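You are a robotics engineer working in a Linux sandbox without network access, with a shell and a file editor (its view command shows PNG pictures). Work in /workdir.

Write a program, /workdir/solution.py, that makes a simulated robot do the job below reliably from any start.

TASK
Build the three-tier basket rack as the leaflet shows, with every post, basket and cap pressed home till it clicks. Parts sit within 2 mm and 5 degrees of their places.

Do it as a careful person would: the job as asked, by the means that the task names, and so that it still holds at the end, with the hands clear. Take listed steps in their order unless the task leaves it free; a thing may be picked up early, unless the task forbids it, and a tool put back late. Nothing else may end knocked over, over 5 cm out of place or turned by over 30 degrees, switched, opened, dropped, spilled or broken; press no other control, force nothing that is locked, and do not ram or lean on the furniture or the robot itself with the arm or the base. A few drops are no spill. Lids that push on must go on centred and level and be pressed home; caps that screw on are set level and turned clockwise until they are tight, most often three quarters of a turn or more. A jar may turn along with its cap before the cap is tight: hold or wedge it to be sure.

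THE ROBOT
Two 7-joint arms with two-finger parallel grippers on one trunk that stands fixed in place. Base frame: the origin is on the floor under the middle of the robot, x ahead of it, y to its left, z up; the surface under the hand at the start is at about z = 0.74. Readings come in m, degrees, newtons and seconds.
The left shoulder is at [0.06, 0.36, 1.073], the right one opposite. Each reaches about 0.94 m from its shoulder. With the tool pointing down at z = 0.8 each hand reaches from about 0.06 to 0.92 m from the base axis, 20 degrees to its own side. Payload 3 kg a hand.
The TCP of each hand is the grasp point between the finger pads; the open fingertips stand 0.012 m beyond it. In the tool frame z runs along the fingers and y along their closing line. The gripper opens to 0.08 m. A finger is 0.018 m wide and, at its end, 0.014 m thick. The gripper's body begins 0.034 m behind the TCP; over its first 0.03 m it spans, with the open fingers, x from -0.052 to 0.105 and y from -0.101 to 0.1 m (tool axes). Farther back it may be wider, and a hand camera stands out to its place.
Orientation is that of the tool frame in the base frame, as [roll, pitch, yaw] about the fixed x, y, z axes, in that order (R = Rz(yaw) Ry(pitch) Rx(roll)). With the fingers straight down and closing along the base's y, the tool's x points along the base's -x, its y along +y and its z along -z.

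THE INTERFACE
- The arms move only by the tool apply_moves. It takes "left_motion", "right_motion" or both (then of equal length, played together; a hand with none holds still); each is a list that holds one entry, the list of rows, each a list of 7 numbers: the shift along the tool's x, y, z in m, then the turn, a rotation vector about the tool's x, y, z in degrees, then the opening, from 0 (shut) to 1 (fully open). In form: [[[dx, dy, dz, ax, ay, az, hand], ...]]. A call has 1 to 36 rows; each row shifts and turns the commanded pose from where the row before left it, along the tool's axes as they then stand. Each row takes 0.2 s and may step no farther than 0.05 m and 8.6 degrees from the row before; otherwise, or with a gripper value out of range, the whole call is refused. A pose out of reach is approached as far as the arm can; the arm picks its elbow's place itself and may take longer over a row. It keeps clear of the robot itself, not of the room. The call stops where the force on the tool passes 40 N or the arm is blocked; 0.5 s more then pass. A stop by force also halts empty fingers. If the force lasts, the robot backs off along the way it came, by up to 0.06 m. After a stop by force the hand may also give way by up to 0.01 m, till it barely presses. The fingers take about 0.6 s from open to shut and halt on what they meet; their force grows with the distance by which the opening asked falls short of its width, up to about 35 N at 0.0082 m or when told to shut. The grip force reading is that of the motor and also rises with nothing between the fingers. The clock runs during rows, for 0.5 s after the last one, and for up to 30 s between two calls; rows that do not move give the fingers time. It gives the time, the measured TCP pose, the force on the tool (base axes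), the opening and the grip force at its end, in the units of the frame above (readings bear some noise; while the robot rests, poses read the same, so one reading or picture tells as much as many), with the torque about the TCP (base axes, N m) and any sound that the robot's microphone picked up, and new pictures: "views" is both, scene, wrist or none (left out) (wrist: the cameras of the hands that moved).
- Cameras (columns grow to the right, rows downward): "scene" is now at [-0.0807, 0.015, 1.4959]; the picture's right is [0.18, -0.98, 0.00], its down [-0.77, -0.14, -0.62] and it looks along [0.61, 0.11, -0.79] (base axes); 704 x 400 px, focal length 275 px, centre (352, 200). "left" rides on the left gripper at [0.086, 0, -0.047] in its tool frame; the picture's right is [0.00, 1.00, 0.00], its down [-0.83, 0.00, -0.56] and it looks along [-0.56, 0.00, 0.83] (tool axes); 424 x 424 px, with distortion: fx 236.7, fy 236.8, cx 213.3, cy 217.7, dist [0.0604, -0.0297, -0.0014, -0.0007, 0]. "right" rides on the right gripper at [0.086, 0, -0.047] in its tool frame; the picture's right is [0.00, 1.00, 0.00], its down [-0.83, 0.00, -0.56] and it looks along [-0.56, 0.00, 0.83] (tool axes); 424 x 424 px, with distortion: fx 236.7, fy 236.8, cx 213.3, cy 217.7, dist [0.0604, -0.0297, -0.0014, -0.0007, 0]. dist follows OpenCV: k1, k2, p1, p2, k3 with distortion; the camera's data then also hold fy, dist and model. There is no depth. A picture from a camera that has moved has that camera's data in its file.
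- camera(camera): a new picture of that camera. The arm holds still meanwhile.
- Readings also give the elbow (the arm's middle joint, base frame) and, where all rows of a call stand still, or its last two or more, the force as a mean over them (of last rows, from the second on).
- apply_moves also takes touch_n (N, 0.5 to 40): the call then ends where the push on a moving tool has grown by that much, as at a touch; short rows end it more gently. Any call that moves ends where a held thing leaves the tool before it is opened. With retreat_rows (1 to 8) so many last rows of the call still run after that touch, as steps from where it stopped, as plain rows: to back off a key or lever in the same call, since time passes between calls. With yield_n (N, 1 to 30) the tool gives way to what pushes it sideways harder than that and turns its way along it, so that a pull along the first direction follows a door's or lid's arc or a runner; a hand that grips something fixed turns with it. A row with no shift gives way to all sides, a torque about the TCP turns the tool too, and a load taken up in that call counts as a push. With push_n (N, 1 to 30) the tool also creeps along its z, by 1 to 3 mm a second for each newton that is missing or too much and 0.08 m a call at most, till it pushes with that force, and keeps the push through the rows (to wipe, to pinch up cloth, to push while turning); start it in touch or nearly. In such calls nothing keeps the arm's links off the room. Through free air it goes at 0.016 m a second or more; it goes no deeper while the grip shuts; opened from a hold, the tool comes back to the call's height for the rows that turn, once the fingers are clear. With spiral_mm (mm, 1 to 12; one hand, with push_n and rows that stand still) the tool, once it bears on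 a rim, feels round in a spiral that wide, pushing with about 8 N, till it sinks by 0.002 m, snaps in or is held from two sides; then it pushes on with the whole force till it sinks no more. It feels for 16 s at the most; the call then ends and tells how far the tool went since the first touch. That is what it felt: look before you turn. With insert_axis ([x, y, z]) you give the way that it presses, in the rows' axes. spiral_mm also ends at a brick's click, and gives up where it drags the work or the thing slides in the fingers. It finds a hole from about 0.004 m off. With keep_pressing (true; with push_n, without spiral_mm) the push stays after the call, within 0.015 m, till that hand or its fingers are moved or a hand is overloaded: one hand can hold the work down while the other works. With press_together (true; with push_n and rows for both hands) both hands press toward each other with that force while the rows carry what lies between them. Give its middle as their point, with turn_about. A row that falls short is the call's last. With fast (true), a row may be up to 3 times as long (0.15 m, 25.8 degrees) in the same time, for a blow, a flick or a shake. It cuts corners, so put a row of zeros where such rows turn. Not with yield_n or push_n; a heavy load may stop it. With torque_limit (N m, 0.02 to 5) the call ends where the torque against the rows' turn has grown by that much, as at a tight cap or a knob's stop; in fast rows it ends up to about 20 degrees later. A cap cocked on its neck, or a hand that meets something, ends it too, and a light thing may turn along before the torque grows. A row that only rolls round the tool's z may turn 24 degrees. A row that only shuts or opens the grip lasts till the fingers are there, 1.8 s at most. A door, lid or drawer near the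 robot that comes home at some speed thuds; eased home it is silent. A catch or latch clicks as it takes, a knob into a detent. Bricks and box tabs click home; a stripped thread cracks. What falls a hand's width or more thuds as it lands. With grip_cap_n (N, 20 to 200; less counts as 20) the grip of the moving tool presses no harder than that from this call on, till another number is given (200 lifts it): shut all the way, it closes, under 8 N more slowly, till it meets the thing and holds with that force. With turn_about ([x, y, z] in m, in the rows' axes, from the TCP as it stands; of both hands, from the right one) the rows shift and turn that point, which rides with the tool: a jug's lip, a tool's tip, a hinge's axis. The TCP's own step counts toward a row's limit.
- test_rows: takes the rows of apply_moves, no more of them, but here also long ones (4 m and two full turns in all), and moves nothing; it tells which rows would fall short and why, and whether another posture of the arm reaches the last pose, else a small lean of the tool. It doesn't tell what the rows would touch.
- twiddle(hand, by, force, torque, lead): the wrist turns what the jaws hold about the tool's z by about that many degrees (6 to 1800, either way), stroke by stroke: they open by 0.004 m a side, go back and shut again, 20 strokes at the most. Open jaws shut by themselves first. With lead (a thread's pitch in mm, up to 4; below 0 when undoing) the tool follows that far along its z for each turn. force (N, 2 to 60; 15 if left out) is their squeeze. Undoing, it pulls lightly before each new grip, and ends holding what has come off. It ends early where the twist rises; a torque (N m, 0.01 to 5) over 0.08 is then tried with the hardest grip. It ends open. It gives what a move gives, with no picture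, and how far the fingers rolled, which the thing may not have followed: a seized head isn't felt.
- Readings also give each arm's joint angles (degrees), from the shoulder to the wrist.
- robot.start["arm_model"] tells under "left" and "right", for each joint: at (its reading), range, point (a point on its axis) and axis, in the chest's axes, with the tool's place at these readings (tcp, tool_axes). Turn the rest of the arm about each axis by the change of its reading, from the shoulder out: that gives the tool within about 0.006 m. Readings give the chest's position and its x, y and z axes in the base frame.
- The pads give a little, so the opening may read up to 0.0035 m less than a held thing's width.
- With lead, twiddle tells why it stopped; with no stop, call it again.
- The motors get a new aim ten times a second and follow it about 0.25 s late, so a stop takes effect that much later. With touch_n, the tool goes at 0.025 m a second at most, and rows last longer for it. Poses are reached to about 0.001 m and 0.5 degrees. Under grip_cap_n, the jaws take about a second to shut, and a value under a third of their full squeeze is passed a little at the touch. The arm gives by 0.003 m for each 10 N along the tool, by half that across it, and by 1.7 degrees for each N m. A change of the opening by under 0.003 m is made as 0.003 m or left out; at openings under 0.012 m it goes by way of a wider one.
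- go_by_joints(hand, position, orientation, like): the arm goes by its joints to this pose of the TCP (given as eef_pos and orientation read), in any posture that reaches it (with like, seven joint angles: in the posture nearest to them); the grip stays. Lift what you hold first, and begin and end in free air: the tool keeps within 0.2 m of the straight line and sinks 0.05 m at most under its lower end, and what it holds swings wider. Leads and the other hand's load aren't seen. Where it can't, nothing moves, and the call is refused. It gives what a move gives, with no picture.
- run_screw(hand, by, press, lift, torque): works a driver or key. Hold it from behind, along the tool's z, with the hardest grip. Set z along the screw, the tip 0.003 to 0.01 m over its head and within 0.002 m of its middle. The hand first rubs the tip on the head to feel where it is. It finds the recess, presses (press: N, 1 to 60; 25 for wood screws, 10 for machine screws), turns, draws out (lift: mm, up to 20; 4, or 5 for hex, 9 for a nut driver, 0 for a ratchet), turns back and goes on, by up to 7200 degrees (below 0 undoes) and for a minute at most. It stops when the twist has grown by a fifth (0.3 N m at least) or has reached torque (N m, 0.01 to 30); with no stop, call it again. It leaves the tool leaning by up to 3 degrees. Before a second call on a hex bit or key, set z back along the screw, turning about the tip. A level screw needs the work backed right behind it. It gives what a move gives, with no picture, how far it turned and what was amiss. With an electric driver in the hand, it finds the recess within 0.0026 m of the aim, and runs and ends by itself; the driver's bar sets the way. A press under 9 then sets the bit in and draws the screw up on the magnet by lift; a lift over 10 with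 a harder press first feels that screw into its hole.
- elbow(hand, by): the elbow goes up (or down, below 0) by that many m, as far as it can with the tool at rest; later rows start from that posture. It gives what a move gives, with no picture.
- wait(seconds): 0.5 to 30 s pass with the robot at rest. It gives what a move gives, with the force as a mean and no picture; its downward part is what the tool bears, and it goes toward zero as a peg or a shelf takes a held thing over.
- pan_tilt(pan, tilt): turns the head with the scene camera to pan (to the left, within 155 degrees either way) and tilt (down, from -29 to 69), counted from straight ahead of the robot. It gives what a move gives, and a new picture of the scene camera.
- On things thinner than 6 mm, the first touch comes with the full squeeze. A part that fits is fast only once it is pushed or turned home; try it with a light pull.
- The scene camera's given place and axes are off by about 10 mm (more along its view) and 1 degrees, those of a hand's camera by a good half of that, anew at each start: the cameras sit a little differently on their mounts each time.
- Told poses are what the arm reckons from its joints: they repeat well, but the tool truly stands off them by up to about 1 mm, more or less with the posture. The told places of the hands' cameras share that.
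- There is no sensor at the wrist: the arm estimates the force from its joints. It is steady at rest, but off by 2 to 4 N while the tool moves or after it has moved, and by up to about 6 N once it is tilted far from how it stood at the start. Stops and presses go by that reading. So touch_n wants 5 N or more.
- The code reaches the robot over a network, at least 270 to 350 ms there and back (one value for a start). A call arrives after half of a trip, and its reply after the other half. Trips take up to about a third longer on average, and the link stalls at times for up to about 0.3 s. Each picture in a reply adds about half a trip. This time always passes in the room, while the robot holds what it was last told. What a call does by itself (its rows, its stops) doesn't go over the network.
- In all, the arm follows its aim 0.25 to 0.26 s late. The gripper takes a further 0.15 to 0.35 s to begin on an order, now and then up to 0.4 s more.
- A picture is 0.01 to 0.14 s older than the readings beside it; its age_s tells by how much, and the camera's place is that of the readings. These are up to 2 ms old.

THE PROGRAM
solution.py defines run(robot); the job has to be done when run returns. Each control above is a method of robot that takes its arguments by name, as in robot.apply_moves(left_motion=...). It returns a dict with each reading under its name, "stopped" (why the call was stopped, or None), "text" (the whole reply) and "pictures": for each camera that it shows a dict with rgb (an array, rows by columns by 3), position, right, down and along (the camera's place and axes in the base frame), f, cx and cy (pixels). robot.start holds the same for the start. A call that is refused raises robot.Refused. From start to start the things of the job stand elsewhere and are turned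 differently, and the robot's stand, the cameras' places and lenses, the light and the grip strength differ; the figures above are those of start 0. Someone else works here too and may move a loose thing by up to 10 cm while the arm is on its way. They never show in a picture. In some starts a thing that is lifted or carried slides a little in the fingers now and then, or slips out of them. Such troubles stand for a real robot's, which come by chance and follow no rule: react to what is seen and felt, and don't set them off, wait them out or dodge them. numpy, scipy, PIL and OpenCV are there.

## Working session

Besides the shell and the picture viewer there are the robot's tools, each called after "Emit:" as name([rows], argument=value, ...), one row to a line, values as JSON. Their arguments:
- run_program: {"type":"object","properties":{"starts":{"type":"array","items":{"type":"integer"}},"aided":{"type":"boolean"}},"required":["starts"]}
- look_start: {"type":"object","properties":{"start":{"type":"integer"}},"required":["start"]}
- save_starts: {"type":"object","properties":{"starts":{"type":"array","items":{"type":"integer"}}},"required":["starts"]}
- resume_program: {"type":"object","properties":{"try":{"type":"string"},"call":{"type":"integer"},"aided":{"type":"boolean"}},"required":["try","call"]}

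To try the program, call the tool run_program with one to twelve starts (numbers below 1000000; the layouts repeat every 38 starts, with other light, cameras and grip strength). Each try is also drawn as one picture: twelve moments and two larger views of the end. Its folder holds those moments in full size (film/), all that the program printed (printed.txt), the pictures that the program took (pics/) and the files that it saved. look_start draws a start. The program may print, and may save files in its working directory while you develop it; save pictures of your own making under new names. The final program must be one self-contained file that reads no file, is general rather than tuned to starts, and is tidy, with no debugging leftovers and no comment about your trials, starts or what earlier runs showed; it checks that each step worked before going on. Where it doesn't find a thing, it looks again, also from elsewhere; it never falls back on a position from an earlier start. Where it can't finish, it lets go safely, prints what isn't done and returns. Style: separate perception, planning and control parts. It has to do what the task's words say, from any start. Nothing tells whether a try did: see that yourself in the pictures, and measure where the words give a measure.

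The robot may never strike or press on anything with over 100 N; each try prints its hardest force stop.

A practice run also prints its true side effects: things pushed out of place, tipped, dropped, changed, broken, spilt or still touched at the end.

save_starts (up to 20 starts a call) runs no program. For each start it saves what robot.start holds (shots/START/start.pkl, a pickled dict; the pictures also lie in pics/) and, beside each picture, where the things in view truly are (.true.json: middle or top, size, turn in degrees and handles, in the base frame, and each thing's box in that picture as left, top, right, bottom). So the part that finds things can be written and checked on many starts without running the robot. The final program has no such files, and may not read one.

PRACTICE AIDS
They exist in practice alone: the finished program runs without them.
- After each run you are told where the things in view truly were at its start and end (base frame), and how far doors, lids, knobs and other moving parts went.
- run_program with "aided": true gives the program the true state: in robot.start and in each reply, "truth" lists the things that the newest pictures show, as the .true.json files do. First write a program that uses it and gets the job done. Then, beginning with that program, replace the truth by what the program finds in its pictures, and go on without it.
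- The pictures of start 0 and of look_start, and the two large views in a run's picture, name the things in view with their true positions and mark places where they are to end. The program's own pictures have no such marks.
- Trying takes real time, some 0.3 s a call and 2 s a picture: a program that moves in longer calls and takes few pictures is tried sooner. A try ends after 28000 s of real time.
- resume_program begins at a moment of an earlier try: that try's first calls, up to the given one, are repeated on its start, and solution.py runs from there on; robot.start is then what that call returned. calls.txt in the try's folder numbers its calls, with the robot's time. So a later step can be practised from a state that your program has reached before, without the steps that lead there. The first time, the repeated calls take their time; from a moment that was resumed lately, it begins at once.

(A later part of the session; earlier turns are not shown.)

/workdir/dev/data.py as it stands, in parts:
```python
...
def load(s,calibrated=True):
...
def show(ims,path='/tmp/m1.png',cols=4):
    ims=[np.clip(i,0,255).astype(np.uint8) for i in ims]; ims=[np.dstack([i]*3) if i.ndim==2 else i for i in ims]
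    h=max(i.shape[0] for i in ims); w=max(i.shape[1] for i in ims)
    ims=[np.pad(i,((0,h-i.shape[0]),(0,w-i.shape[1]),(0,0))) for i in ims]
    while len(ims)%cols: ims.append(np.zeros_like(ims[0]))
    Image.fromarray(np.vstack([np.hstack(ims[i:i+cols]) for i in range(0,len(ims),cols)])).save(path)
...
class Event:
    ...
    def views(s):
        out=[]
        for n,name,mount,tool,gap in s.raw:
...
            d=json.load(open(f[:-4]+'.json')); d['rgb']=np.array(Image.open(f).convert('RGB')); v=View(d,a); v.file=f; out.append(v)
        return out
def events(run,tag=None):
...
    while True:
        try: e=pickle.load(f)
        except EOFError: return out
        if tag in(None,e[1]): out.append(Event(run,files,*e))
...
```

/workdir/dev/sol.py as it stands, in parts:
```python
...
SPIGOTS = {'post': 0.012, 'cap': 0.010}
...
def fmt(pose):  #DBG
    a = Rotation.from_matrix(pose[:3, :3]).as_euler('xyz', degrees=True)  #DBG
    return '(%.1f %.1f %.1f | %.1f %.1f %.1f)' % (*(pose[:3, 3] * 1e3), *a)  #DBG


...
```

```bash
cd /workdir/dev; cat src/11_basket.py src/13_survey.py
```

```text
# ======================================================================================
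# Perception: baskets
# ======================================================================================

@dataclass
class Sighting:
    """A basket's pose in one view, with the floor holes that gave it."""
    view: View
    pose: np.ndarray
    holes: np.ndarray
    pixels: np.ndarray


def basket_mask(view, colour):
    mask = view.coloured(colour) * view.clear
    mask = cv2.morphologyEx(mask.astype(np.uint8), cv2.MORPH_CLOSE, np.ones((7, 7)))
    return ndimage.binary_fill_holes(mask).astype(np.float32)


def overlap(view, mask, pose):
    """Intersection over union of a mask and a basket's silhouette, where the view is clear."""
    model = view.silhouette(transform(pose, BASKET_HULL)) * view.clear
    shared = float(np.vdot(model, mask))
    return shared / max(model.sum() + mask.sum() - shared, 1.0)


def basket_outlines(view, colour, floor_z):
    """Rough poses of coloured patches that have a basket's outline, as (quality, pose)."""
    labels, count = ndimage.label(basket_mask(view, colour))
    found = []
    for label in np.flatnonzero(np.bincount(labels.ravel(), minlength=2)[1:] > 1200) + 1:
        mask = (labels == label).astype(np.float32)
        points = view.on_plane(np.argwhere(mask)[::7, ::-1], floor_z + 0.035)
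        (x, y), (first, second), angle = cv2.minAreaRect(points[:, :2].astype(np.float32) * 1000)
        if not 100 < max(first, second) < 340:
            continue

        def place(values):
            return level_frame((values[0] / 500, values[1] / 500, floor_z), values[2])

        starts = [np.array([x / 2, y / 2, angle + turn]) for turn in (0, 90)]
        fits = [minimize(lambda values: -overlap(view, mask, place(values)), start,
                         method='Nelder-Mead',
                         options={'initial_simplex': np.vstack([start, start + 6 * np.eye(3)]),
                                  'xatol': 0.5, 'fatol': 0.003, 'maxfev': 70})
                for start in starts]
        best = min(fits, key=lambda fit: fit.fun)
        seen = view.sees(transform(place(best.x), np.vstack([SOCKETS, HOLES[::12]]))).mean()
        found.append((-best.fun - 0.3 * (1 - seen), place(best.x)))
    return sorted((item for item in found if item[0] > 0.7), key=lambda item: -item[0])


def hole_centres(view, colour, pose):
    """Centres of hole-like spots, in the floor plane of a basket at this rough pose."""
    step = 0.00075
    grid = plane_grid((-0.12, -0.085), (0.12, 0.085), step)
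    pixels = view.project(transform(pose, grid))
    tint = sample_pixels(view.tint(colour), pixels)
    response = blur(tint, 0.0055 / step) - blur(tint, 0.00225 / step)
    usable = cv2.erode(sample_pixels(view.clear, pixels), np.ones((15, 15)), borderValue=0) > 0.99
    inside = sample_pixels(basket_mask(view, colour), pixels) > 0.5
    spots = peaks(response, 11, 0.008)
    spots = spots[(usable & inside)[tuple(spots.T)]]
    if len(spots) < 12:
        return np.zeros((0, 2))
    strength = response[tuple(spots.T)]
    i, j = spots[strength > 0.3 * np.median(strength[:40])].T
    middle = response[i, j]
    offsets = [0.5 * (a - b) / np.minimum(a + b - 2 * middle, -1e-9) for a, b in
               ((response[i - 1, j], response[i + 1, j]), (response[i, j - 1], response[i, j + 1]))]
    return grid[i, j, :2] + step * np.column_stack(offsets)


def grow_lattice(points, seed):
    """Numbers the points that lie on one square lattice with the seed: (chosen, indices)."""
    scaled = (points - seed) / HOLE_PITCH
    lifted = np.column_stack([scaled, np.ones(len(scaled))])
    index = scaled
    for radius in (1.5, 2.5, 3.5, 5, 8, 13, 13):
        nearest = np.round(index)
        chosen = (np.linalg.norm(index - nearest, axis=1) < (0.3 if radius < 3 else 0.2)) \
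            & (np.linalg.norm(nearest, axis=1) < radius)
        if chosen.sum() < 5 or np.linalg.matrix_rank(lifted[chosen], 0.5) < 3:
            return np.zeros(len(points), bool), nearest
        warp = cv2.findHomography(scaled[chosen], nearest[chosen])[0] if chosen.sum() > 24 else None
        if warp is None:
            index = lifted @ np.linalg.lstsq(lifted[chosen], nearest[chosen], rcond=None)[0]
        else:
            index = cv2.perspectiveTransform(scaled[None], warp)[0]
    return chosen, nearest


def holes_in_sight(view, pose, holes):
    """Which holes neither the basket's walls nor the fingers hide."""
    toward = transform(inverse(pose), view.position) - holes
    at_rim = holes + toward * (0.041 / np.maximum(toward[:, 2:], 1e-3))
    return (np.abs(at_rim[:, :2]) < [0.099, 0.057]).all(1) & view.sees(transform(pose, holes))


def solve_pose(view, pose, holes, pixels, level=False):
    """The pose near the given one that puts the holes on their pixels, and the misses."""
    if level:
        pose = level_frame(pose[:3, 3], yaw_of(pose))

    def place(values):
        return pose @ frame(values[:3], (0, 0, values[3]) if level else values[3:])

    fit = least_squares(lambda values: (view.project(transform(place(values), holes)) - pixels).ravel(),
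                        np.zeros(4 if level else 6), loss='cauchy', f_scale=0.6, x_scale=1e-3,
                        max_nfev=25)
    return place(fit.x), np.linalg.norm(fit.fun.reshape(-1, 2), axis=1)


def match_floor(view, colour, pose):
    """Matches the floor's holes near a rough pose; the outline tells which hole is which."""
    points = hole_centres(view, colour, pose)
    if len(points) < 16:
        return None
    crowd = np.array([len(near) for near in cKDTree(points).query_ball_point(points, 0.03)])
    seeds = points[np.argsort(np.linalg.norm(points, axis=1) * 100 - crowd)[:5]]
    (chosen, index), seed = max(((grow_lattice(points, seed), seed) for seed in seeds),
                                key=lambda item: item[0][0].sum())
    if chosen.sum() < 16:
        return None
    index = index[chosen] + np.round(seed / HOLE_PITCH - [0, 0.5]) + [0, 0.5]
    pixels = view.project(transform(pose, np.pad(points[chosen], ((0, 0), (0, 1)))))
    holes = np.pad(index * HOLE_PITCH, ((0, 0), (0, 1)))
    pose, misses = solve_pose(view, pose, holes, pixels)
    trust = 1 / (1 + (misses / (3 * np.median(misses))) ** 4)
    mask = basket_mask(view, colour)
    mask *= cv2.dilate(view.silhouette(transform(pose, BASKET_HULL)), np.ones((61, 61)))
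    choices = []
    for offset in itertools.product(range(-2, 3), repeat=2):
        moved = pose @ frame((*(offset * HOLE_PITCH), 0))
        same = np.abs((index - offset)[:, None] - HOLE_INDEX).sum(2) < 0.1
        missed = (holes_in_sight(view, moved, HOLES) & ~same.any(0)).sum()
        in_solid_middle = (np.abs(index - offset) < 0.6).all(1)
        score = trust @ (same.any(1) - 4.0 * in_solid_middle) - missed + 200 * overlap(view, mask, moved)
        choices.append((score, moved, same, missed))
    _, pose, same, missed = max(choices, key=lambda choice: choice[0])
    spot, hole = np.nonzero(same & holes_in_sight(view, pose, HOLES))
    if len(spot) < max(16, 0.8 * missed) or overlap(view, mask, pose) < 0.55:
        return None
    return Sighting(view, pose, HOLES[hole], pixels[spot])


def sight_basket(view, colour, guess, level=False):
    """The basket's exact pose, starting from a rough one; None if it is not there."""
    sighting = match_floor(view, colour, guess)
    sighting = sighting and match_floor(view, colour, sighting.pose)
    if sighting is None:
        return None
    sighting.pose, misses = solve_pose(view, sighting.pose, sighting.holes, sighting.pixels, level)
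    return sighting if np.median(misses) < 1.2 or level else None


def search_basket(view, colour, guess, level=False):
    """As sight_basket, but tries the whole picture if the basket is not at the guess."""
    sighting = sight_basket(view, colour, guess, level)
    if sighting is None:
        for _, pose in basket_outlines(view, colour, guess[2, 3]):
            pose = level_frame(pose[:3, 3], yaw_of(guess) + wrap(yaw_of(pose) - yaw_of(guess), 180))
            sighting = sighting or sight_basket(view, colour, pose, level)
    return sighting


def solve_mount(sightings, floor_z, floor_doubt):
    """Hand-eye calibration from views of one basket that stands level.

    Returns the camera's offset from its told place, the basket's pose and the mean miss in pixels.
    """
    first = sightings[0].pose

    def place(values):
        return level_frame(first[:3, 3] + values[6:9], yaw_of(first) + np.degrees(values[9]))

    def misses(values):
        offset = frame(values[:3], values[3:6])
        return np.concatenate([(s.view.project(transform(place(values), s.holes), s.view.told @ offset)
                                - s.pixels).ravel() * 0.15 for s in sightings]
                              + [values[:3] / 0.006, values[3:6] / 0.015,
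                                 [(place(values)[2, 3] - floor_z) / floor_doubt]])

    fit = least_squares(misses, np.zeros(10), loss='soft_l1', x_scale=1e-3, max_nfev=40)
    return fit.x[:6], place(fit.x), np.sqrt(np.mean(fit.fun[:-7] ** 2)) / 0.15


# ======================================================================================
# Perception: the whole table
# ======================================================================================

MAP_LOW, MAP_HIGH, MAP_STEP = np.array([0.15, -0.78]), np.array([1.11, 0.84]), 0.003


def agreement(views, images, z, masks=None):
    """A map, at height z, of what the views' images agree on, and of how well it is seen."""
    grid = plane_grid(MAP_LOW, MAP_HIGH, MAP_STEP, z)
    values, weights = [], []
    for view, image, mask in zip(views, images, masks or [view.clear for view in views]):
        pixels = view.project(grid)
        steepness = unit(view.position - grid)[..., 2]
        weights.append((sample_pixels(mask, pixels) > 0.99) * ramp(steepness, 0.45, 0.85))
        values.append(sample_pixels(image, pixels))
    values, weights = np.array(values), np.array(weights)
    total = weights.sum(0) + 1e-6
    mean = (values * weights).sum(0) / total
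    spread = np.sqrt(((values - mean) ** 2 * weights).sum(0) / total)
    return (mean - 0.5 * spread).astype(np.float32), total.astype(np.float32)


def map_point(cell, z):
    return np.r_[MAP_LOW + np.asarray(cell) * MAP_STEP, z]


def map_values(image, points):
    cells = (np.asarray(points)[..., :2] - MAP_LOW) / MAP_STEP
    return sample_pixels(image.astype(np.float32), cells[..., ::-1])


def moved(image, shift):
    """A map moved by a shift in metres."""
    matrix = np.array([[1, 0, shift[1] / MAP_STEP], [0, 1, shift[0] / MAP_STEP]])
    return cv2.warpAffine(image.astype(np.float32), matrix, image.shape[::-1])


def narrow_features(view, image):
    """What is left of a grey mask without broad areas and without the fringe of blue things."""
    cold = cv2.dilate((blur(view.warmth, 0.8) < -0.11).astype(np.uint8), np.ones((5, 5)))
    broad = cv2.morphologyEx(np.maximum(blur(view.grey, 1.0), cold), cv2.MORPH_OPEN,
                             cv2.getStructuringElement(cv2.MORPH_ELLIPSE, (27, 27)))
    return blur(np.maximum(image - cv2.dilate(broad, np.ones((3, 3))), 0) * (1 - cold), 1.2)


def find_lines(score, length, threshold):
    """Straight bars of a map that stand out from what is beside them: (score, cell, yaw)."""
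    yaws, responses = np.arange(0, 180, 4), []
    ridge = blur(score, 0.7) - blur(score, 6)
    for yaw in np.radians(yaws):
        along = np.array([moved(ridge, (step * np.cos(yaw), step * np.sin(yaw)))
                          for step in np.linspace(-length / 2, length / 2, 9)])
        responses.append(along.mean(0) - 0.5 * along.std(0))
    best, turn = np.max(responses, 0), np.argmax(responses, 0)
    return [(best[tuple(cell)], cell, yaws[turn[tuple(cell)]])
            for cell in peaks(best, int(length / MAP_STEP), threshold)]


class Survey:
    """What pictures from high above show on the table."""

    def __init__(self, views, table):
        self.views, self.table = views, table
        self.masks = [view.clear for view in views]
        self.wood, _ = agreement(views, [view.wood for view in views], table)
        self.on_table = blur((self.wood > 0.4).astype(np.float32), 0.015 / MAP_STEP) > 0.3
        self.grey = [narrow_features(view, view.grey) for view in views]
        self.pale = [narrow_features(view, view.pale) for view in views]

    def layer(self, images, z):
        score, seen = agreement(self.views, images, z, self.masks)
        return score * ramp(seen, 0.3, 1.5) * self.on_table

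    def masks_without(self, parts):
        bodies = [body for part in parts for body in part.bodies()]
        return [mask * (1 - cv2.dilate(view.silhouette(*bodies), np.ones((5, 5))))
                for view, mask in zip(self.views, self.masks)]

    def set_aside(self, parts):
        """Leaves known parts out of the searches that follow."""
        self.masks = self.masks_without(parts)

    def post_map(self):
        base = self.table + BOARD_HEIGHT
        layers = [self.layer(self.grey, base + height) for height in (0.025, 0.045, 0.065, 0.084)]
        above = self.layer(self.grey, base + 0.125)
        return (np.mean(layers, 0) + np.min(layers, 0)) / 2 - 0.5 * np.maximum(above, 0)

    def boards(self):
        """The two boards, each known by its row of posts and the divider in front of it."""
        posts = blur(self.post_map(), 1.0)
        plates = blur(self.layer(self.grey, self.table + BOARD_HEIGHT + 0.03), 1.0)
        marks = [(posts, point) for point in BOARD_POSTS] + \
                [(plates * 0.3, (0, y, 0)) for y in np.linspace(-0.045, 0.045, 5)]
        yaws = np.arange(-30, 31, 1.5)
        scores = np.array([sum(moved(image, -transform(level_frame((0, 0, 0), yaw), point))
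                               for image, point in marks) for yaw in yaws])
        return [level_frame(map_point(cell, self.table + BOARD_HEIGHT), yaws[scores[:, cell[0], cell[1]].argmax()])
                for cell in peaks(scores.max(0), int(0.6 / MAP_STEP), 1.2)[:2]]

    def standing_posts(self):
        score = self.post_map()
        fits = [best_shift(self.views, 'post', frame(map_point(cell, self.table + BOARD_HEIGHT)), 0.004, 0.002, 0.025)
                for cell in peaks(score, 17, 0.25)]
        log('   posts', [round(float(fit[0]), 2) for fit in fits])  #DBG
        return [pose for quality, pose in fits if quality > 0.38]

    def standing_dividers(self):
        score = self.layer(self.pale, self.table + BOARD_HEIGHT + DIVIDER_SHOULDER - 0.005)
        return [level_frame(map_point(cell, self.table), yaw) for _, cell, yaw in find_lines(score, 0.1, 0.1)]

    def small_things(self):
        height = self.table + 0.018
        score = blur(self.layer(self.pale, height), 1.0)
        score -= blur(score, 7)
        log('   small', [round(float(score[tuple(cell)]), 2) for cell in peaks(score, 11, 0.2)])  #DBG
        return [map_point(cell, height) for cell in peaks(score, 11, 0.3)]

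    def front_edge(self, y):
        """The x at which the table begins, around this y."""
        column = int((y - MAP_LOW[1]) / MAP_STEP)
        woody = np.median(self.wood[:, max(column - 50, 0):column + 50], axis=1) > 0.6
        return MAP_LOW[0] + MAP_STEP * np.argmax(ndimage.binary_opening(woody, np.ones(8)))

    def scenery(self, nearest_x, baskets):
        """Points that fill the broad white and blue things at the back: the leaflet and the like."""
        points = [np.zeros((0, 3))]
        for images, height in (([view.pale for view in self.views], 0.3),
                               ([view.coloured('blue').astype(np.float32) for view in self.views], 0.11)):
            score, _ = agreement(self.views, images, self.table, self.masks_without(baskets))
            solid = ndimage.binary_opening(blur(score, 2) > 0.5, np.ones((9, 9)))
            border = np.argwhere(solid & ~ndimage.binary_erosion(solid))[::4] * MAP_STEP + MAP_LOW
            points += [np.column_stack([border, np.full(len(border), z)])[border[:, 0] > nearest_x]
                       for z in self.table + np.arange(height, 0, -0.025)]
        return np.vstack(points)


def rough_basket(views, colour, table):
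    found = [item for view in views for item in basket_outlines(view, colour, table + FOOT_HEIGHT)]
    return max(found, key=lambda item: item[0])[1] if found else None


def read_table(views, world):
    """Renews all that the world knows about the things beside the rack."""
    survey = Survey(views, world.table)
    baskets = [Part(colour, rough_basket(views, colour, world.table)) for colour in COLOURS[world.tiers:]]
    loose = [basket for basket in baskets if basket.pose is not None]
    survey.set_aside(world.rack_parts())
    if not world.boards:
        world.boards = survey.boards()
        if len(world.boards) < 2:
            world.boards = []
            return
        world.front_edge = survey.front_edge(world.middle[1])
        world.scenery = survey.scenery(world.middle[0] + 0.25, loose)
        world.bare = survey.wood > 0.5

    def among_the_parts(point):
        nearest_scenery = np.linalg.norm(world.scenery[:, :2] - point[:2], axis=1).min(initial=1.0)
        return nearest_scenery > 0.03 and point[0] < max(board[0, 3] for board in world.boards) + 0.34

    def standing(kind, poses):
        parts = [Part(kind, at_height(pose, world.ground(pose[:3, 3]))) for pose in poses]
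        doubted = np.array([part.middle for part in world.doubted if part.kind == kind]).reshape(-1, 3)
        return [part for part in parts if among_the_parts(part.middle)
                and np.linalg.norm(doubted - part.middle, axis=1).min(initial=1.0) > 0.015]

    loose += standing('post', survey.standing_posts())
    loose += standing('divider', survey.standing_dividers())[:2 - len(world.slotted)]
    survey.set_aside(loose)
    world.loose = loose + standing('cap', map(frame, survey.small_things()))


def sight_loose(world, part, views):
    """The exact pose of a loose part from views close to it, or None."""
    view = views[-1]
    if part.kind in COLOURS:
        sighting = search_basket(view, part.kind, part.pose)
        return sighting and sighting.pose
    if part.kind == 'post':
        return sight_post(views, part.pose)
    if part.kind == 'divider':
        return follow_divider(view, part.pose) if part.inspected else sight_divider(views, part.pose)
    if part.inspected:
        return follow(view, 'cap', part.pose)
    return sight_cap(views, part.middle, {float(world.ground(part.middle, margin)) for margin in (0.02, -0.02)})


def sight_load(view, load):
    """The pose of a held part in the tool frame, or None."""
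    if load.kind in COLOURS:
        sighting = sight_basket(view, load.kind, view.tool @ load.pose)
        return sighting and inverse(view.tool) @ sighting.pose
    return sight_held(view, load.kind, load.pose)
```

```bash
cd /workdir/dev; cat src/20_reach.py src/21_room.py; cat data.py build.py; cat rep.py; cat lg; ls /workdir /workdir/tries 2>/dev/null | head -60
```

```text
# ======================================================================================
# Planning
# ======================================================================================

SHORTEST_STRETCH, LONGEST_STRETCH = 0.185, 0.705
EASY_STRETCH = 0.23             # nearer to the shoulder than this, the elbow has to swing aside
WORK_WIDTH = 0.55               # the hands stay this near the middle between the boards
HOVER = 0.07                    # how far short of a grasp the last look is taken
PEEK_HEIGHT = 0.05              # at this height over its home a basket's floor clears the posts
CAP_ROOM = 0.09                 # a cap nearer than this to the rack is hard to pick up
SETTING_LEANS = (-20, 42)       # how far the tool can lean with its fingers at the table

# Where the tool's point is put: below a post's top, and above the other parts' own frames.
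POST_GRIP, CAP_GRIP, STEM_GRIP, DIVIDER_GRIP, RIM_GRIP = 0.012, 0.0235, 0.004, 0.046, 0.0425
WIDTHS = {'post': 0.0162, 'cap': 0.0205, 'stem': 0.0132, 'divider': 0.0015, 'rim': 0.014}
STANDARD_HOLDS = {kind: inverse(tool_pose(height * UP)) for kind, height in
                  (('post', POST_LENGTH - POST_GRIP), ('cap', CAP_GRIP), ('divider', DIVIDER_GRIP))}


def wrist_middle(arm, pose):
    """The tool yaw at which the wrist's last joint is in the middle of its range."""
    x, y = pose[:2, 3] - SHOULDERS[arm][:2]
    return np.degrees(np.arctan2(y, x)) - 45 * SIDES[arm]


def wrist_angles(arm, pose):
    """Yaw, lean and roll, with the yaw counted the way round that the wrist can turn."""
    angles = tool_angles(pose)
    middle = wrist_middle(arm, pose) if np.hypot(*angles[1:]) < 60 else 0.0
    angles[0] = middle + wrap(angles[0] - middle)
    return angles


def stretch(arm, pose):
    """The distance from the shoulder to the wrist."""
    along = pose[:3, 2]
    wrist = pose[:3, 3] - 0.207 * along - SHOULDERS[arm]
    return np.linalg.norm(wrist - 0.088 * unit(wrist - along * (wrist @ along)))


def elbow_swing(arm, pose, elbow):
    """How far the elbow stands outward of the upright plane through shoulder and wrist."""
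    wrist = transform(pose, (0, 0, -0.207)) - SHOULDERS[arm]
    return SIDES[arm] * unit(np.cross(UP, wrist)) @ (elbow - SHOULDERS[arm])


def reach_margin(arm, pose):
    """How much farther the arm could go at this pose; negative where it cannot get there."""
    distance = stretch(arm, pose)
    spare_turn = 150 - abs(wrap(tool_angles(pose)[0] - wrist_middle(arm, pose)))
    return min(LONGEST_STRETCH - distance, distance - SHORTEST_STRETCH, spare_turn * 0.003)


def within_reach(arm, pose, *reached):
    """The pose, moved level toward or away from the shoulder as far as the arm demands.

    The arm is taken to manage whatever stretch it has at the poses in `reached`.
    """
    known = [stretch(arm, other) for other in reached]
    shortest, longest = min([EASY_STRETCH, *known]) - 0.002, max([LONGEST_STRETCH, *known]) + 0.002
    for _ in range(4):
        distance = stretch(arm, pose)
        excess = distance - np.clip(distance, shortest, longest)
        pose = shifted(pose, excess * unit((SHOULDERS[arm] - pose[:3, 3]) * [1, 1, 0]))
    return pose


def hand_boxes(opening):
    """The hand as boxes in the tool frame, (low, high); the two finger ends come first."""
    half = opening / 2
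    return np.array([((-0.009, half, -0.012), (0.009, half + 0.014, FINGERTIP)),
                     ((-0.009, -half - 0.014, -0.012), (0.009, -half, FINGERTIP)),
                     ((-0.011, half + 0.004, -0.034), (0.011, half + 0.026, -0.014)),
                     ((-0.011, -half - 0.026, -0.034), (0.011, -half - 0.004, -0.014)),
                     ((-0.035, -0.102, -0.11), (0.035, 0.102, -0.034)),
                     ((-0.052, -0.05, -0.11), (0.105, 0.05, -0.034)),
                     ((-0.06, -0.06, -0.26), (0.06, 0.06, -0.11))])


def box_distance(boxes, tool, points, ample=0.03):
    """The least distance between the points and boxes that ride on the tool; negative inside."""
    local = tool[:3, :3].T @ (points - tool[:3, 3]).T
    low, high = boxes.transpose(1, 2, 0)[..., None]
    local = local[:, ((local > low.min(1) - ample) & (local < high.max(1) + ample)).all(0)]
    beyond = np.maximum(low - local[:, None], local[:, None] - high)
    distance = np.sqrt((np.maximum(beyond, 0) ** 2).sum(0)) + np.minimum(beyond.max(0), 0)
    return distance.min(initial=ample)


def clearance(arm, tool, opening, points, load=None):
    """The room left around the hand, its load and the forearm."""
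    boxes = hand_boxes(opening)
    if load is not None:
        boxes = np.vstack([boxes, [[load.points().min(0), load.points().max(0)]]])
    wrist = transform(tool, (0, 0, -0.207))
    toward_elbow = unit(unit(SHOULDERS[arm] - wrist) + 0.2 * UP)
    forearm = wrist + np.outer((0.088, 0.17, 0.25), toward_elbow)
    high = points[points[:, 2] > wrist[2] - 0.12]
    return min(box_distance(boxes, tool, points),
               np.linalg.norm(high[:, None] - forearm, axis=2).min(initial=1.0) - 0.07)


def height_over_ground(world, tool, boxes):
    corners = transform(tool, np.vstack([box(low, high) for low, high in boxes]))
    return (corners[:, 2] - world.ground(corners, 0.003)).min()


def pose_cost(world, arm, tool, opening, points, least_room=0.003):
    """How cramped and strained the arm is at a pose; infinite where it cannot be."""
    reach = reach_margin(arm, tool)
    aside = transform(tool, [(0, 0, 0), (0, 0, -0.2)])[:, 1] - world.middle[1]
    if reach < 0 or np.abs(aside).max() > WORK_WIDTH \
            or height_over_ground(world, tool, hand_boxes(opening)[2:]) < 0.003:
        return np.inf
    room = clearance(arm, tool, opening, points)
    if room < least_room:
        return np.inf
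    across = max(0.0, -SIDES[arm] * aside[0])
    folded = stretch(arm, shifted(tool, 0.03 * UP)) < EASY_STRETCH
    return (2 * (1 - ramp(room, 0, 0.02)) ** 2 + 1 - ramp(reach, 0, 0.05) + 16 * folded
            + 3 * across + (np.inf if across > 0.23 else 10 * max(0.0, across - 0.15)))


def tool_path(arm, start, goal, step=0.042, turn=7.5, pivot=(0, 0, 0)):
    """Evenly spaced poses up to the goal, along which the pivot goes straight."""
    ends = [wrist_angles(arm, pose) for pose in (start, goal)]
    points = [transform(pose, pivot) for pose in (start, goal)]
    sweep = np.linalg.norm(ends[1] - ends[0])
    length = np.linalg.norm(points[1] - points[0]) + np.radians(sweep) * np.linalg.norm(pivot)
    count = max(1, int(np.ceil(length / step)), int(np.ceil(sweep / turn)))
    poses = [tool_pose(points[0] + u * (points[1] - points[0]), *(ends[0] + u * (ends[1] - ends[0])))
             @ frame(-np.asarray(pivot)) for u in np.arange(1, count + 1) / count]
    return [within_reach(arm, pose, start, goal) for pose in poses]


def plan_route(world, arm, start, goal, opening, load, pivot):
    """Up, across and down: the waypoints of the lowest crossing that passes over everything."""
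    hang = 0.02 if load is None else max(0.02, load.points()[:, 2].max())
    points = world.obstacles() if world.boards else np.zeros((0, 3))
    routes = []
    for height in np.arange(world.table + (0.115 if world.boards else 0.2) + hang, world.table + 0.43, 0.02):
        ends = [within_reach(arm, at_height(pose, max(height, pose[2, 3])), pose) for pose in (start, goal)]
        room = min(clearance(arm, pose, opening, points, load)
                   for pose in ends[:1] + tool_path(arm, *ends, 0.04, 15, pivot))
        routes.append((room, ends))
        if room > 0.025:
            break
    ends = max(routes, key=lambda route: route[0])[1]
    waypoints = [start, *ends, goal]
    return [pose for before, pose in zip(waypoints, waypoints[1:])
            if not np.allclose(before, pose, atol=1e-5)] or [goal]


import sys,pickle,json,glob,os,time
sys.path.insert(0,'/workdir/dev')
from sol import *
from PIL import Image
np.set_printoptions(precision=4,suppress=True,linewidth=170)
class FakeArm:
    def __init__(s,name): s.name=name; s.mount=np.zeros(6); s.side=SIDES[name]; s.load=None
CT=frame((.086,0,-.047),Rotation.from_matrix(np.column_stack([[0,1,0],[-0.8261,0,-0.5635],[-0.5635,0,0.8261]])).as_rotvec())
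def picview(f,arm,gap=.08):
    d=json.load(open(f[:-4]+'.json')); d['rgb']=np.array(Image.open(f).convert('RGB'))
    told=frame(d['position'],Rotation.from_matrix(np.column_stack([d['right'],d['down'],d['along']])).as_rotvec())
    arm.pose=told@inverse(CT); arm.gap=gap; v=View(d,arm); v.file=f; return v
def truth(s): return json.load(open(f'/workdir/shots/{s%38}/pics/000_scene.true.json'))['things']
STARTS=[6,11,23,4,7,13,16,22,28,31,34]
def load(s,calibrated=True):
    arms={n:FakeArm(n) for n in SIDES}; out=[]
    if calibrated and os.path.exists(f'/tmp/mount{s}.pkl'):
        m=pickle.load(open(f'/tmp/mount{s}.pkl','rb'))
        for n in arms: arms[n].mount=m[n]
    d=glob.glob(f'/workdir/runs/01[78]_start{s}')[0]
    files=sorted(f for f in glob.glob(d+'/pics/*.png') if 'scene' not in f)
    if os.path.exists(d+'/views.pkl'): tags=[x[0] for x in pickle.load(open(d+'/views.pkl','rb'))]
    else: tags=[l.split()[2] for l in open(d+'/printed.txt') if l.startswith('SHOT')]
    for f,t in zip(files,['start']*2+tags):
        v=picview(f,arms['left' if 'left' in f else 'right']); v.tag=t; out.append(v)
    return arms,out
def true_basket(s,c):
    t=[t for t in truth(s) if t['name'].endswith(c+' basket')][0]
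    return level_frame((*t['centre'][:2],.751),t['yaw']),t['tilt']
def show(ims,path='/tmp/m1.png',cols=4):
    ims=[np.clip(i,0,255).astype(np.uint8) for i in ims]; ims=[np.dstack([i]*3) if i.ndim==2 else i for i in ims]
    h=max(i.shape[0] for i in ims); w=max(i.shape[1] for i in ims)
    ims=[np.pad(i,((0,h-i.shape[0]),(0,w-i.shape[1]),(0,0))) for i in ims]
    while len(ims)%cols: ims.append(np.zeros_like(ims[0]))
    Image.fromarray(np.vstack([np.hstack(ims[i:i+cols]) for i in range(0,len(ims),cols)])).save(path)
def unplain(x):
    if isinstance(x,list): return [unplain(i) for i in x]
    if isinstance(x,tuple) and len(x)==2 and x[0] in('World','Part'): return {'World':World,'Part':Part}[x[0]](**{k:unplain(v) for k,v in x[1].items()})
    return x
class Event:
    def __init__(s,run,files,clock,tag,views,data):
        s.run,s.files,s.clock,s.tag,s.raw=run,files,clock,tag,views; s.__dict__.update({k:unplain(v) for k,v in data.items()})
    @property
    def views(s):
        out=[]
        for n,name,mount,tool,gap in s.raw:
            a=FakeArm(name); a.mount=mount; a.pose=tool; a.gap=gap; a.load=s.tag=='load' or None; f=s.files[n]
            d=json.load(open(f[:-4]+'.json')); d['rgb']=np.array(Image.open(f).convert('RGB')); v=View(d,a); v.file=f; out.append(v)
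        return out
def events(run,tag=None):
    d='/workdir/runs/'+run; files=sorted((f for f in glob.glob(d+'/pics/*.png') if 'scene' not in f),key=lambda f:(int(os.path.basename(f).split('_')[0]),f)); f=open(d+'/events.pkl','rb'); out=[]
    while True:
        try: e=pickle.load(f)
        except EOFError: return out
        if tag in(None,e[1]): out.append(Event(run,files,*e))
def overlay(v,kind,pose,scale=2,crop=None,colour=(255,0,0)):
    im=cv2.resize(v.rgb.astype(np.uint8),None,fx=scale,fy=scale,interpolation=cv2.INTER_CUBIC)
    if pose is not None:
        pts=np.vstack([HOLES,SOCKETS]) if kind in COLOURS else outline(v,kind,pose)[0]
        for p in v.project(transform(pose,pts)) if len(pts) else []: cv2.circle(im,tuple(np.round((p+.5)*scale-.5).astype(int)),1 if kind in COLOURS or scale>2 else 0,colour,-1)
        if crop:
            c=np.clip(np.round(v.project(transform(pose,MIDDLES.get(kind,np.zeros(3))))).astype(int),crop,424-crop); im=im[(c[1]-crop)*scale:(c[1]+crop)*scale,(c[0]-crop)*scale:(c[0]+crop)*scale]
    return im
def ring_overlay(im,v,rack,scale):
    for s in SOCKETS:
        for p in v.project(transform(rack,rings([(.0078,0)],24)+s)): cv2.circle(im,tuple(np.round((p+.5)*scale-.5).astype(int)),0 if scale<4 else 1,(0,255,0),-1)
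    return im
import sys,glob,os
os.chdir('/workdir/dev')
src=''.join(open(f).read() for f in sorted(glob.glob('src/*.py')))
open('/workdir/dev/sol.py','w').write(src.rstrip()+'\n')
if len(sys.argv)>1:
    open('/workdir/solution.py','w').write(src.rstrip()+'\n'+''.join('\n\n'+open(f).read() for f in sys.argv[1:] if f!='final'))
"""Compact report of runs."""
import sys,glob,re,os
for a in sys.argv[1:]:
  for d in sorted(glob.glob('/workdir/runs/'+a+'*')):
    L=open(d+'/log.txt').read().splitlines(); seq=''; kind=''
    for l in L:
        w=l.split()
        if len(w)<2: continue
        if w[1]=='fit': seq+=' '+w[2][0].upper() if w[2] in('blue','pink','yellow') else ' '+w[2][0]
        if w[1]=='poke': seq+='.'
        if w[1]=='heard': seq+='!' if 'snap' in l else '<%s@%s>'%(w[2],w[0])
        if w[1]=='put': seq+=' ~'
        if w[1]=='hand': seq+=' H'
        if w[1]=='survey': seq+=' S%s'%''.join(re.findall(r': (\d+)',l))
        if w[1]=='TROUBLE': seq+=' [T%s]'%w[0]
        if w[1]=='STOP': seq+=' [STOP%s]'%w[0]
        if 'SLID' in l: seq+='(slid%s)'%w[0]
        if 'load not seen' in l: seq+='(ns%s)'%w[0]
        if w[1]=='untwist': seq+=' U'
    print(os.path.basename(d),L[-1].split()[0],seq)
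#!/bin/bash
# lg run from to [exclude]
awk -v a=$2 -v b=$3 '$1>=a && $1<=b' /workdir/runs/$1/log.txt | grep -v -E "elbow|cap fits|follow|heard snap${4:+|$4}" | cut -c1-130 | awk '{$1=$1};1' | sed 's/-0\.0/0/g; s/ 0\.0/ 0/g'
/workdir:
dev
pics
runs
shots
solution.py
start0
```

```bash
cd /workdir/dev; python3 rep.py 023 024; ls /workdir/runs | tail -15; ls /workdir/runs/024_start7; ls
```

```text
023_start0 848  S842111 B p.! p.! p.! p.! P.! p(ns325)..! p.! p(ns393)..! p(ns430).! Y...! c(ns532).! H ~ c(ns638).! c.! ~ c.! d. d.
023_start1 2079  S842111 B p(ns150).! p..! ~ p..! p..! P..! p......... ~ [T483] p...! p..! p(ns590).! p(ns617).! Y(ns647)...(ns675) [T686] Y..! c(ns749)..! c(ns796).! c ~ c ~ c ~ c ~ c ~ c ~ c ~ c ~ c ~ c ~ c ~ c ~ c ~ c ~ c ~ c ~ c ~ c ~ c ~ c ~ c ~ c ~ c ~ c ~ c ~ c ~ c ~ c ~ c ~ c ~ c ~ c ~ c ~ c ~ c ~ c ~ c ~ c ~
023_start23 366  S842111 ~ B p.! p.! p..! p..! P [T337]<thud,@339> P<thud@341> [T341] P [T345] P [T349] ~
023_start4 241  S842111 B p. [T168] p. [T188] p. [T210] p. [T232] ~
024_start1 881  S842111 B p.! p.! p......... ~ [T298] p..! p..! P..! p.! p.! p..! p.! Y...! c..! c.! c(slid739)...! c.! d... [T863] d [T867] d [T871] ~
024_start11 1446  S842111 B p.! p..! p.! p..! P..! p....! p..! p.! p.....! Y..! ~ [T605] S032000 ~ c(ns700).....! H ~ c.! ~ ~ ~ ~ ~(slid1050) ~ ~ ~ c.! [T1161] S012000 c.! d(slid1259)...(slid1286) d(slid1318)..(slid1337) [T1337] d...(slid1369)(slid1371)...(slid1399)... [T1427] ~
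024_start23 826  S842111 ~ B p(slid180).! p.! p.! p..! P.! p.! p.! p.! p... [T464] p.! [STOP500] [T500] S042001 Y.! c..! c.! c.! c.! d... [T803] d [T807] ~<thud@811>
024_start4 827  S842111 ~ ~ B [STOP191] [T191] S832111 B p.! p.! p.! p..! P..! p.! p.! p.! p.! Y.! c.! ~ c.! ~ c..! [T762] S002000 [T794] S002000 [T827]
024_start6 858  S842111 B p.! p..! p..! p..! P.! ~ p.! p.! p..! p.! Y.! c.! c.! ~ c.! H(slid726)(ns726) ~ c.! d. d.(slid858)
024_start7 368  S842111 ~ B [T163] ~ S942111 B p(slid263).........(slid341) ~ [T348](slid350) ~ [T355] ~ [T362] ~
020_start1
020_start11
020_start23
021_start1
022_start23
023_start0
023_start1
023_start23
023_start4
024_start1
024_start11
024_start23
024_start4
024_start6
024_start7
calls.txt
events.pkl
film
film.png
log.txt
pics
printed.txt
solution.py
base.py
bask.py
build.py
cam.py
data.py
dry.py
ed.py
exp_head.py
grid.py
lg
mont.py
pe
py
rep.py
sol.py
src
```

```bash
cd /workdir/dev; ./lg 024_start7 130 370 | head -90
```

```text
132 site cost 0.406
132 site (606.0 48.0 749.7 | 0 0 90.0) caps in the way 0
132 pick blue (653.7 53.3 749.7 | 0 0 44.2)
132 grasp left fit 0 [44. 0. 0.] 0.107
142 off 2.7 0.4 (606.1 102.2 862.2 | -180.0 0 -135.8) [9.2, 27.5, 16.3, 115.1, -12.3, 38.8, 77.8]
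142 locate blue (653.7 53.3 749.7 | 0 0 44.2) -> (651.2 57.5 750.4 | -0.4 -0.2 43.5)
147 locate blue (651.2 57.5 750.4 | -0.4 -0.2 43.5) -> (651.0 57.4 750.5 | -0.3 -0.4 43.7)
149 grip blue 0143 [0.4, 0.1, 2.3]
151 fit blue left
163 down at (0.4 0.1 -7.6 | 0.3 -0.1 0)
163 TROUBLE
165 put aside left (648.8 59.8 749.6 | 0.5 -0.2 43.6) [43. -0. 0.]
174 down at (-0.5 0.2 -7.0 | 0.4 0.1 0.3)
211 posts [0.64, 0.71, 0.72, 0.78, 0.7, 0.64, 0.32, 0.61, 0.58, 0.42, 0.17]
211 small [0.84, 0.83, 0.8, 0.6, 0.51, 0.5, 0.37, 0.36, 0.35]
211 survey {'post': 9, 'cap': 4, 'divider': 2, 'blue': 1, 'pink': 1, 'yellow': 1} table 0.7397 edge 0.501
211 site cost 0.406
211 site (606.0 48.0 749.7 | 0 0 90.0) caps in the way 0
211 pick blue (653.1 56.4 749.7 | 0 0 42.5)
211 grasp left fit 0 [42. 0. 0.] 0.113
222 locate blue (653.1 56.4 749.7 | 0 0 42.5) -> (649.6 59.1 750.7 | -0.4 -0.2 43.0)
226 locate blue (649.6 59.1 750.7 | -0.4 -0.2 43.0) -> (649.5 58.7 750.5 | -0.3 -0.4 43.2)
229 grip blue 014 [0.9, 1.1, 2.8]
231 fit blue left
242 down at (-0.1 0.6 -3.1 | -0.2 -0.2 -0.1)
248 rack 100 (606.5 48.1 750.4 | 0 0 -90.1)
248 pick post (642.0 271.0 748.7 | 0 0 0)
248 grasp left fit 0.44 [-45. 0. 0.] 0.203
252 locate post (642.0 271.0 748.7 | 0 0 0) -> (643.7 271.5 748.7 | 0 -0.3 0)
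259 grip post 0161 [1.2, 0.1, 0.9]
261 fit post left
263 held 0.66 SLID (-0.7 0 76.4 | 180.0 0.4 180.0) -> (-2.2 1.0 71.2 | 179.7 -1.6 -180.0)
263 rack 81 (606.3 47.8 750.7 | 0 0 -90.0)
269 poke (0.2 -0.2 15.8 | -0.1 0.2 0.2) [0.2, -1.1, 1.3]
278 poke (1.1 0.2 15.7 | 0.1 0 0.2) [-0.5, 0.1, 1.2]
287 poke (1.1 0.2 15.7 | 0.1 0 0.2) [0.4, -0.3, 0.9]
290 held 0.68 (-2.2 1.0 71.2 | 179.7 -1.6 -180.0) -> (-2.1 1.1 71.1 | 179.6 -1.6 -180.0)
290 rack 79 (609.4 45.8 750.6 | 0 0 -88.5)
295 poke (0.7 0.2 15.9 | 0 0 -0.4) [0.5, -1.1, 0.1]
304 poke (0.5 -0.7 15.9 | -0.2 0.3 -0.4) [0.9, -1.9, 0.9]
313 poke (1.2 -0.4 15.9 | -0.2 0.3 -0.4) [2.0, 0.9, 1.1]
316 held 0.64 (-2.1 1.1 71.1 | 179.6 -1.6 -180.0) -> (-2.1 0.8 70.9 | 179.5 -1.6 -180.0)
316 rack 77 (610.7 44.1 750.5 | 0 0 -87.8)
322 poke (0.3 0 16.2 | -0.2 -0.1 0.4) [0.8, -1.4, 1.1]
330 poke (0.8 -0.7 16.2 | -0.3 -0.1 0.4) [-0.2, -0.4, 1.2]
340 poke (0.8 -0.6 16.2 | -0.2 -0.1 0.4) [-0.4, -0.8, 1.7]
341 held 0.68 SLID (-2.1 0.8 70.9 | 179.5 -1.6 -180.0) -> (6.7 0.9 75.8 | 179.5 -11.2 -179.9)
341 put aside left (749.8 449.9 748.8 | -0.4 0 -60.1) [-60. -11. 0.]
348 down at (-1.7 -0.7 -10.1 | 0.1 -0.2 -0.1)
348 TROUBLE
350 held 0.67 SLID (6.7 0.9 75.8 | 179.5 -11.2 -179.9) -> (-3.0 1.0 71.2 | 179.6 -1.2 -179.9)
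350 put aside left (749.8 449.9 748.8 | -0.4 0 -60.1) [-60. -1. 0.]
355 down at (-0.5 0.6 -14.0 | 0.1 0.1 0.1)
355 TROUBLE
356 held 0.66 (-3.0 1.0 71.2 | 179.6 -1.2 -179.9) -> (-2.7 0.9 71.2 | 179.4 -1.3 -179.9)
356 put aside left (749.7 449.8 748.8 | -0.6 0 -60.1) [-60. -1. 0.]
362 down at (-0.7 1.5 -13.5 | 0.1 0.2 0.1)
362 TROUBLE
363 held 0.66 (-2.7 0.9 71.2 | 179.4 -1.3 -179.9) -> (-2.5 0.5 71.2 | 179.1 -1.4 -179.9)
363 put aside left (749.6 449.8 748.8 | -0.9 0 -60.1) [-60. -1. -0.]
368 down at (-0.7 0.3 -13.1 | -0.2 -0.1 0.1)
```

```bash
cd /workdir/dev; python3 -c "
import json
t=json.load(open('/workdir/shots/7/pics/000_scene.true.json'))
print(t.keys())
for x in t['things'][:16]: print(x)
" | cut -c1-260; grep -h poke /workdir/runs/02[34]*/log.txt | awk '{print $5}' | sort -n | awk '{printf "%s ", $1}'
```

```text
dict_keys(['time_s', 'things'])
{'name': 'footed blue basket', 'centre': [0.651, 0.057, 0.767], 'size': [0.232, 0.148, 0.054], 'yaw': -136.0, 'tilt': 0, 'foot_top_z': [0.74, 0.794], 'box': [321, 177, 385, 232]}
{'name': 'white basket divider', 'centre': [0.59, 0.364, 0.774], 'size': [0.116, 0.002, 0.05], 'yaw': -93.0, 'tilt': 0, 'foot_top_z': [0.749, 0.799], 'box': [258, 205, 287, 214]}
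{'name': 'white basket divider', 'centre': [0.603, -0.267, 0.774], 'size': [0.116, 0.002, 0.05], 'yaw': -94.0, 'tilt': 0, 'foot_top_z': [0.749, 0.799], 'box': [421, 209, 453, 218]}
{'name': 'pink basket', 'centre': [0.833, 0.317, 0.772], 'size': [0.232, 0.148, 0.046], 'yaw': -164.0, 'tilt': 0, 'foot_top_z': [0.749, 0.795], 'box': [280, 159, 317, 191]}
{'name': 'yellow basket', 'centre': [0.825, -0.313, 0.772], 'size': [0.232, 0.148, 0.046], 'yaw': 78.0, 'tilt': 0, 'foot_top_z': [0.749, 0.795], 'box': [410, 160, 468, 193]}
{'name': 'grey post', 'centre': [0.653, 0.45, 0.793], 'size': [0.017, 0.017, 0.088], 'yaw': 87.0, 'tilt': 0, 'foot_top_z': [0.749, 0.837], 'box': [249, 185, 259, 201]}
{'name': 'grey post', 'centre': [0.65, 0.39, 0.793], 'size': [0.017, 0.017, 0.088], 'yaw': 87.0, 'tilt': 0, 'foot_top_z': [0.749, 0.837], 'box': [264, 186, 273, 203]}
{'name': 'grey post', 'centre': [0.646, 0.331, 0.793], 'size': [0.017, 0.017, 0.088], 'yaw': 87.0, 'tilt': 0, 'foot_top_z': [0.749, 0.837], 'box': [279, 187, 287, 204]}
{'name': 'grey post', 'centre': [0.643, 0.271, 0.793], 'size': [0.017, 0.017, 0.088], 'yaw': 87.0, 'tilt': 0, 'foot_top_z': [0.749, 0.837], 'box': [295, 188, 302, 205]}
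{'name': 'grey post', 'centre': [0.666, -0.181, 0.793], 'size': [0.017, 0.017, 0.088], 'yaw': 86.0, 'tilt': 0, 'foot_top_z': [0.749, 0.837], 'box': [409, 188, 417, 205]}
{'name': 'grey post', 'centre': [0.663, -0.241, 0.793], 'size': [0.017, 0.017, 0.088], 'yaw': 86.0, 'tilt': 0, 'foot_top_z': [0.749, 0.837], 'box': [424, 190, 433, 206]}
{'name': 'grey post', 'centre': [0.659, -0.301, 0.793], 'size': [0.017, 0.017, 0.088], 'yaw': 86.0, 'tilt': 0, 'foot_top_z': [0.749, 0.837], 'box': [439, 191, 449, 208]}
{'name': 'grey post', 'centre': [0.655, -0.361, 0.793], 'size': [0.017, 0.017, 0.088], 'yaw': 86.0, 'tilt': 0, 'foot_top_z': [0.749, 0.837], 'box': [455, 192, 465, 209]}
{'name': 'grey dome cap', 'centre': [0.537, 0.495, 0.752], 'size': [0.022, 0.022, 0.024], 'yaw': 167.0, 'tilt': 0, 'foot_top_z': [0.74, 0.764], 'box': [233, 219, 239, 226]}
{'name': 'grey dome cap', 'centre': [0.677, 0.507, 0.751], 'size': [0.022, 0.022, 0.024], 'yaw': -1.0, 'tilt': 69, 'foot_top_z': [0.734, 0.767]}
{'name': 'grey dome cap', 'centre': [0.672, -0.103, 0.752], 'size': [0.022, 0.022, 0.024], 'yaw': -4.0, 'tilt': 0, 'foot_top_z': [0.74, 0.764]}
-3.8 -3.6 -3.6 -3.1 -1.8 -1.5 -1.5 -1.1 -1.0 -0.7 -0.7 -0.6 -0.6 -0.5 -0.4 -0.3 -0.2 -0.1 -0.0 -0.0 0.0 0.0 0.1 0.1 0.2 0.2 0.4 0.6 0.7 0.7 0.8 0.8 0.9 0.9 1.0 1.1 1.1 1.2 1.2 1.2 1.2 1.2 1.2 1.3 1.3 1.4 1.4 1.5 1.5 1.6 1.6 1.6 1.6 1.6 1.7 1.7 1.7 1.7 1.8 1.8 1.8 1.8 1.8 1.9 1.9 1.9 1.9 1.9 1.9 1.9 2.0 2.0 2.0 2.0 2.0 2.1 2.1 2.1 2.1 2.1 2.1 2.1 2.2 2.2 2.2 2.3 2.3 2.3 2.4 2.4 2.5 2.5 2.5 2.6 2.6 2.6 2.6 2.7 2.8 2.8 2.9 2.9 2.9 2.9 3.0 3.3 3.4 3.4 3.5 5.6 5.7 6.6 6.9 7.8 8.0 9.0 9.1 9.2 9.6 9.6 9.7 9.9 9.9 10.0 10.0 10.0 10.0 10.0 10.1 10.1 10.1 10.1 10.1 10.1 10.1 10.2 10.2 10.2 10.2 10.2 10.2 10.3 10.3 10.3 10.3 10.3 10.3 10.3 10.4 10.4 10.4 10.4 10.4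 10.4 10.5 10.7 10.8 10.8 10.8 10.8 10.8 10.9 10.9 11.0 11.1 11.2 11.8 11.8 11.9 11.9 11.9 12.0 12.0 12.1 12.2 12.3 12.4 12.4 12.4 12.6 13.1 13.3 13.4 13.5 13.6 14.1 14.9 15.0 15.4 15.7 15.7 15.8 15.9 15.9 15.9 16.1 16.2 16.2 16.2 17.5 18.2 18.3 18.6 19.0 21.2 21.4 21.6 22.1 23.6 
```

```bash
cd /workdir/dev; cat > /tmp/a.py <<'EOF'
from data import *
ims=[]
for run,ts in (('024_start7',[263]),('024_start23',[180,250]),('024_start1',[739,700]),('024_start11',[700,1050]),('024_start6',[726])):
    ev=[e for e in events(run,'load') if e.part.kind in SPIGOTS]
    for t in ts:
        e=min(ev,key=lambda e:abs(e.clock-t)); v=e.views[0]
        print(run,e.clock,e.part.kind,fmt(e.part.pose))
        im=cv2.resize(v.rgb.astype(np.uint8)[130:380,130:300],None,fx=2.4,fy=2.4,interpolation=cv2.INTER_CUBIC)
        ims.append(im)
show(ims,cols=4)
EOF
./py /tmp/a.py
```

```text
024_start7 263.4 post (-0.7 0.0 76.4 | 180.0 0.4 180.0)
024_start23 180.0 post (0.9 0.0 75.7 | 180.0 -0.3 180.0)
024_start23 242.8 post (-0.3 0.0 76.3 | 180.0 0.2 180.0)
024_start1 738.9 cap (-0.4 0.0 22.8 | 180.0 -0.4 180.0)
024_start1 700.6 cap (0.1 0.0 23.0 | 180.0 0.8 180.0)
024_start11 699.6 cap (-0.3 0.0 22.5 | 180.0 -0.2 180.0)
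024_start11 1050.0 cap (-15.3 0.0 10.6 | 180.0 68.8 180.0)
024_start6 725.8 cap (0.3 0.0 24.9 | 180.0 -0.2 180.0)
```

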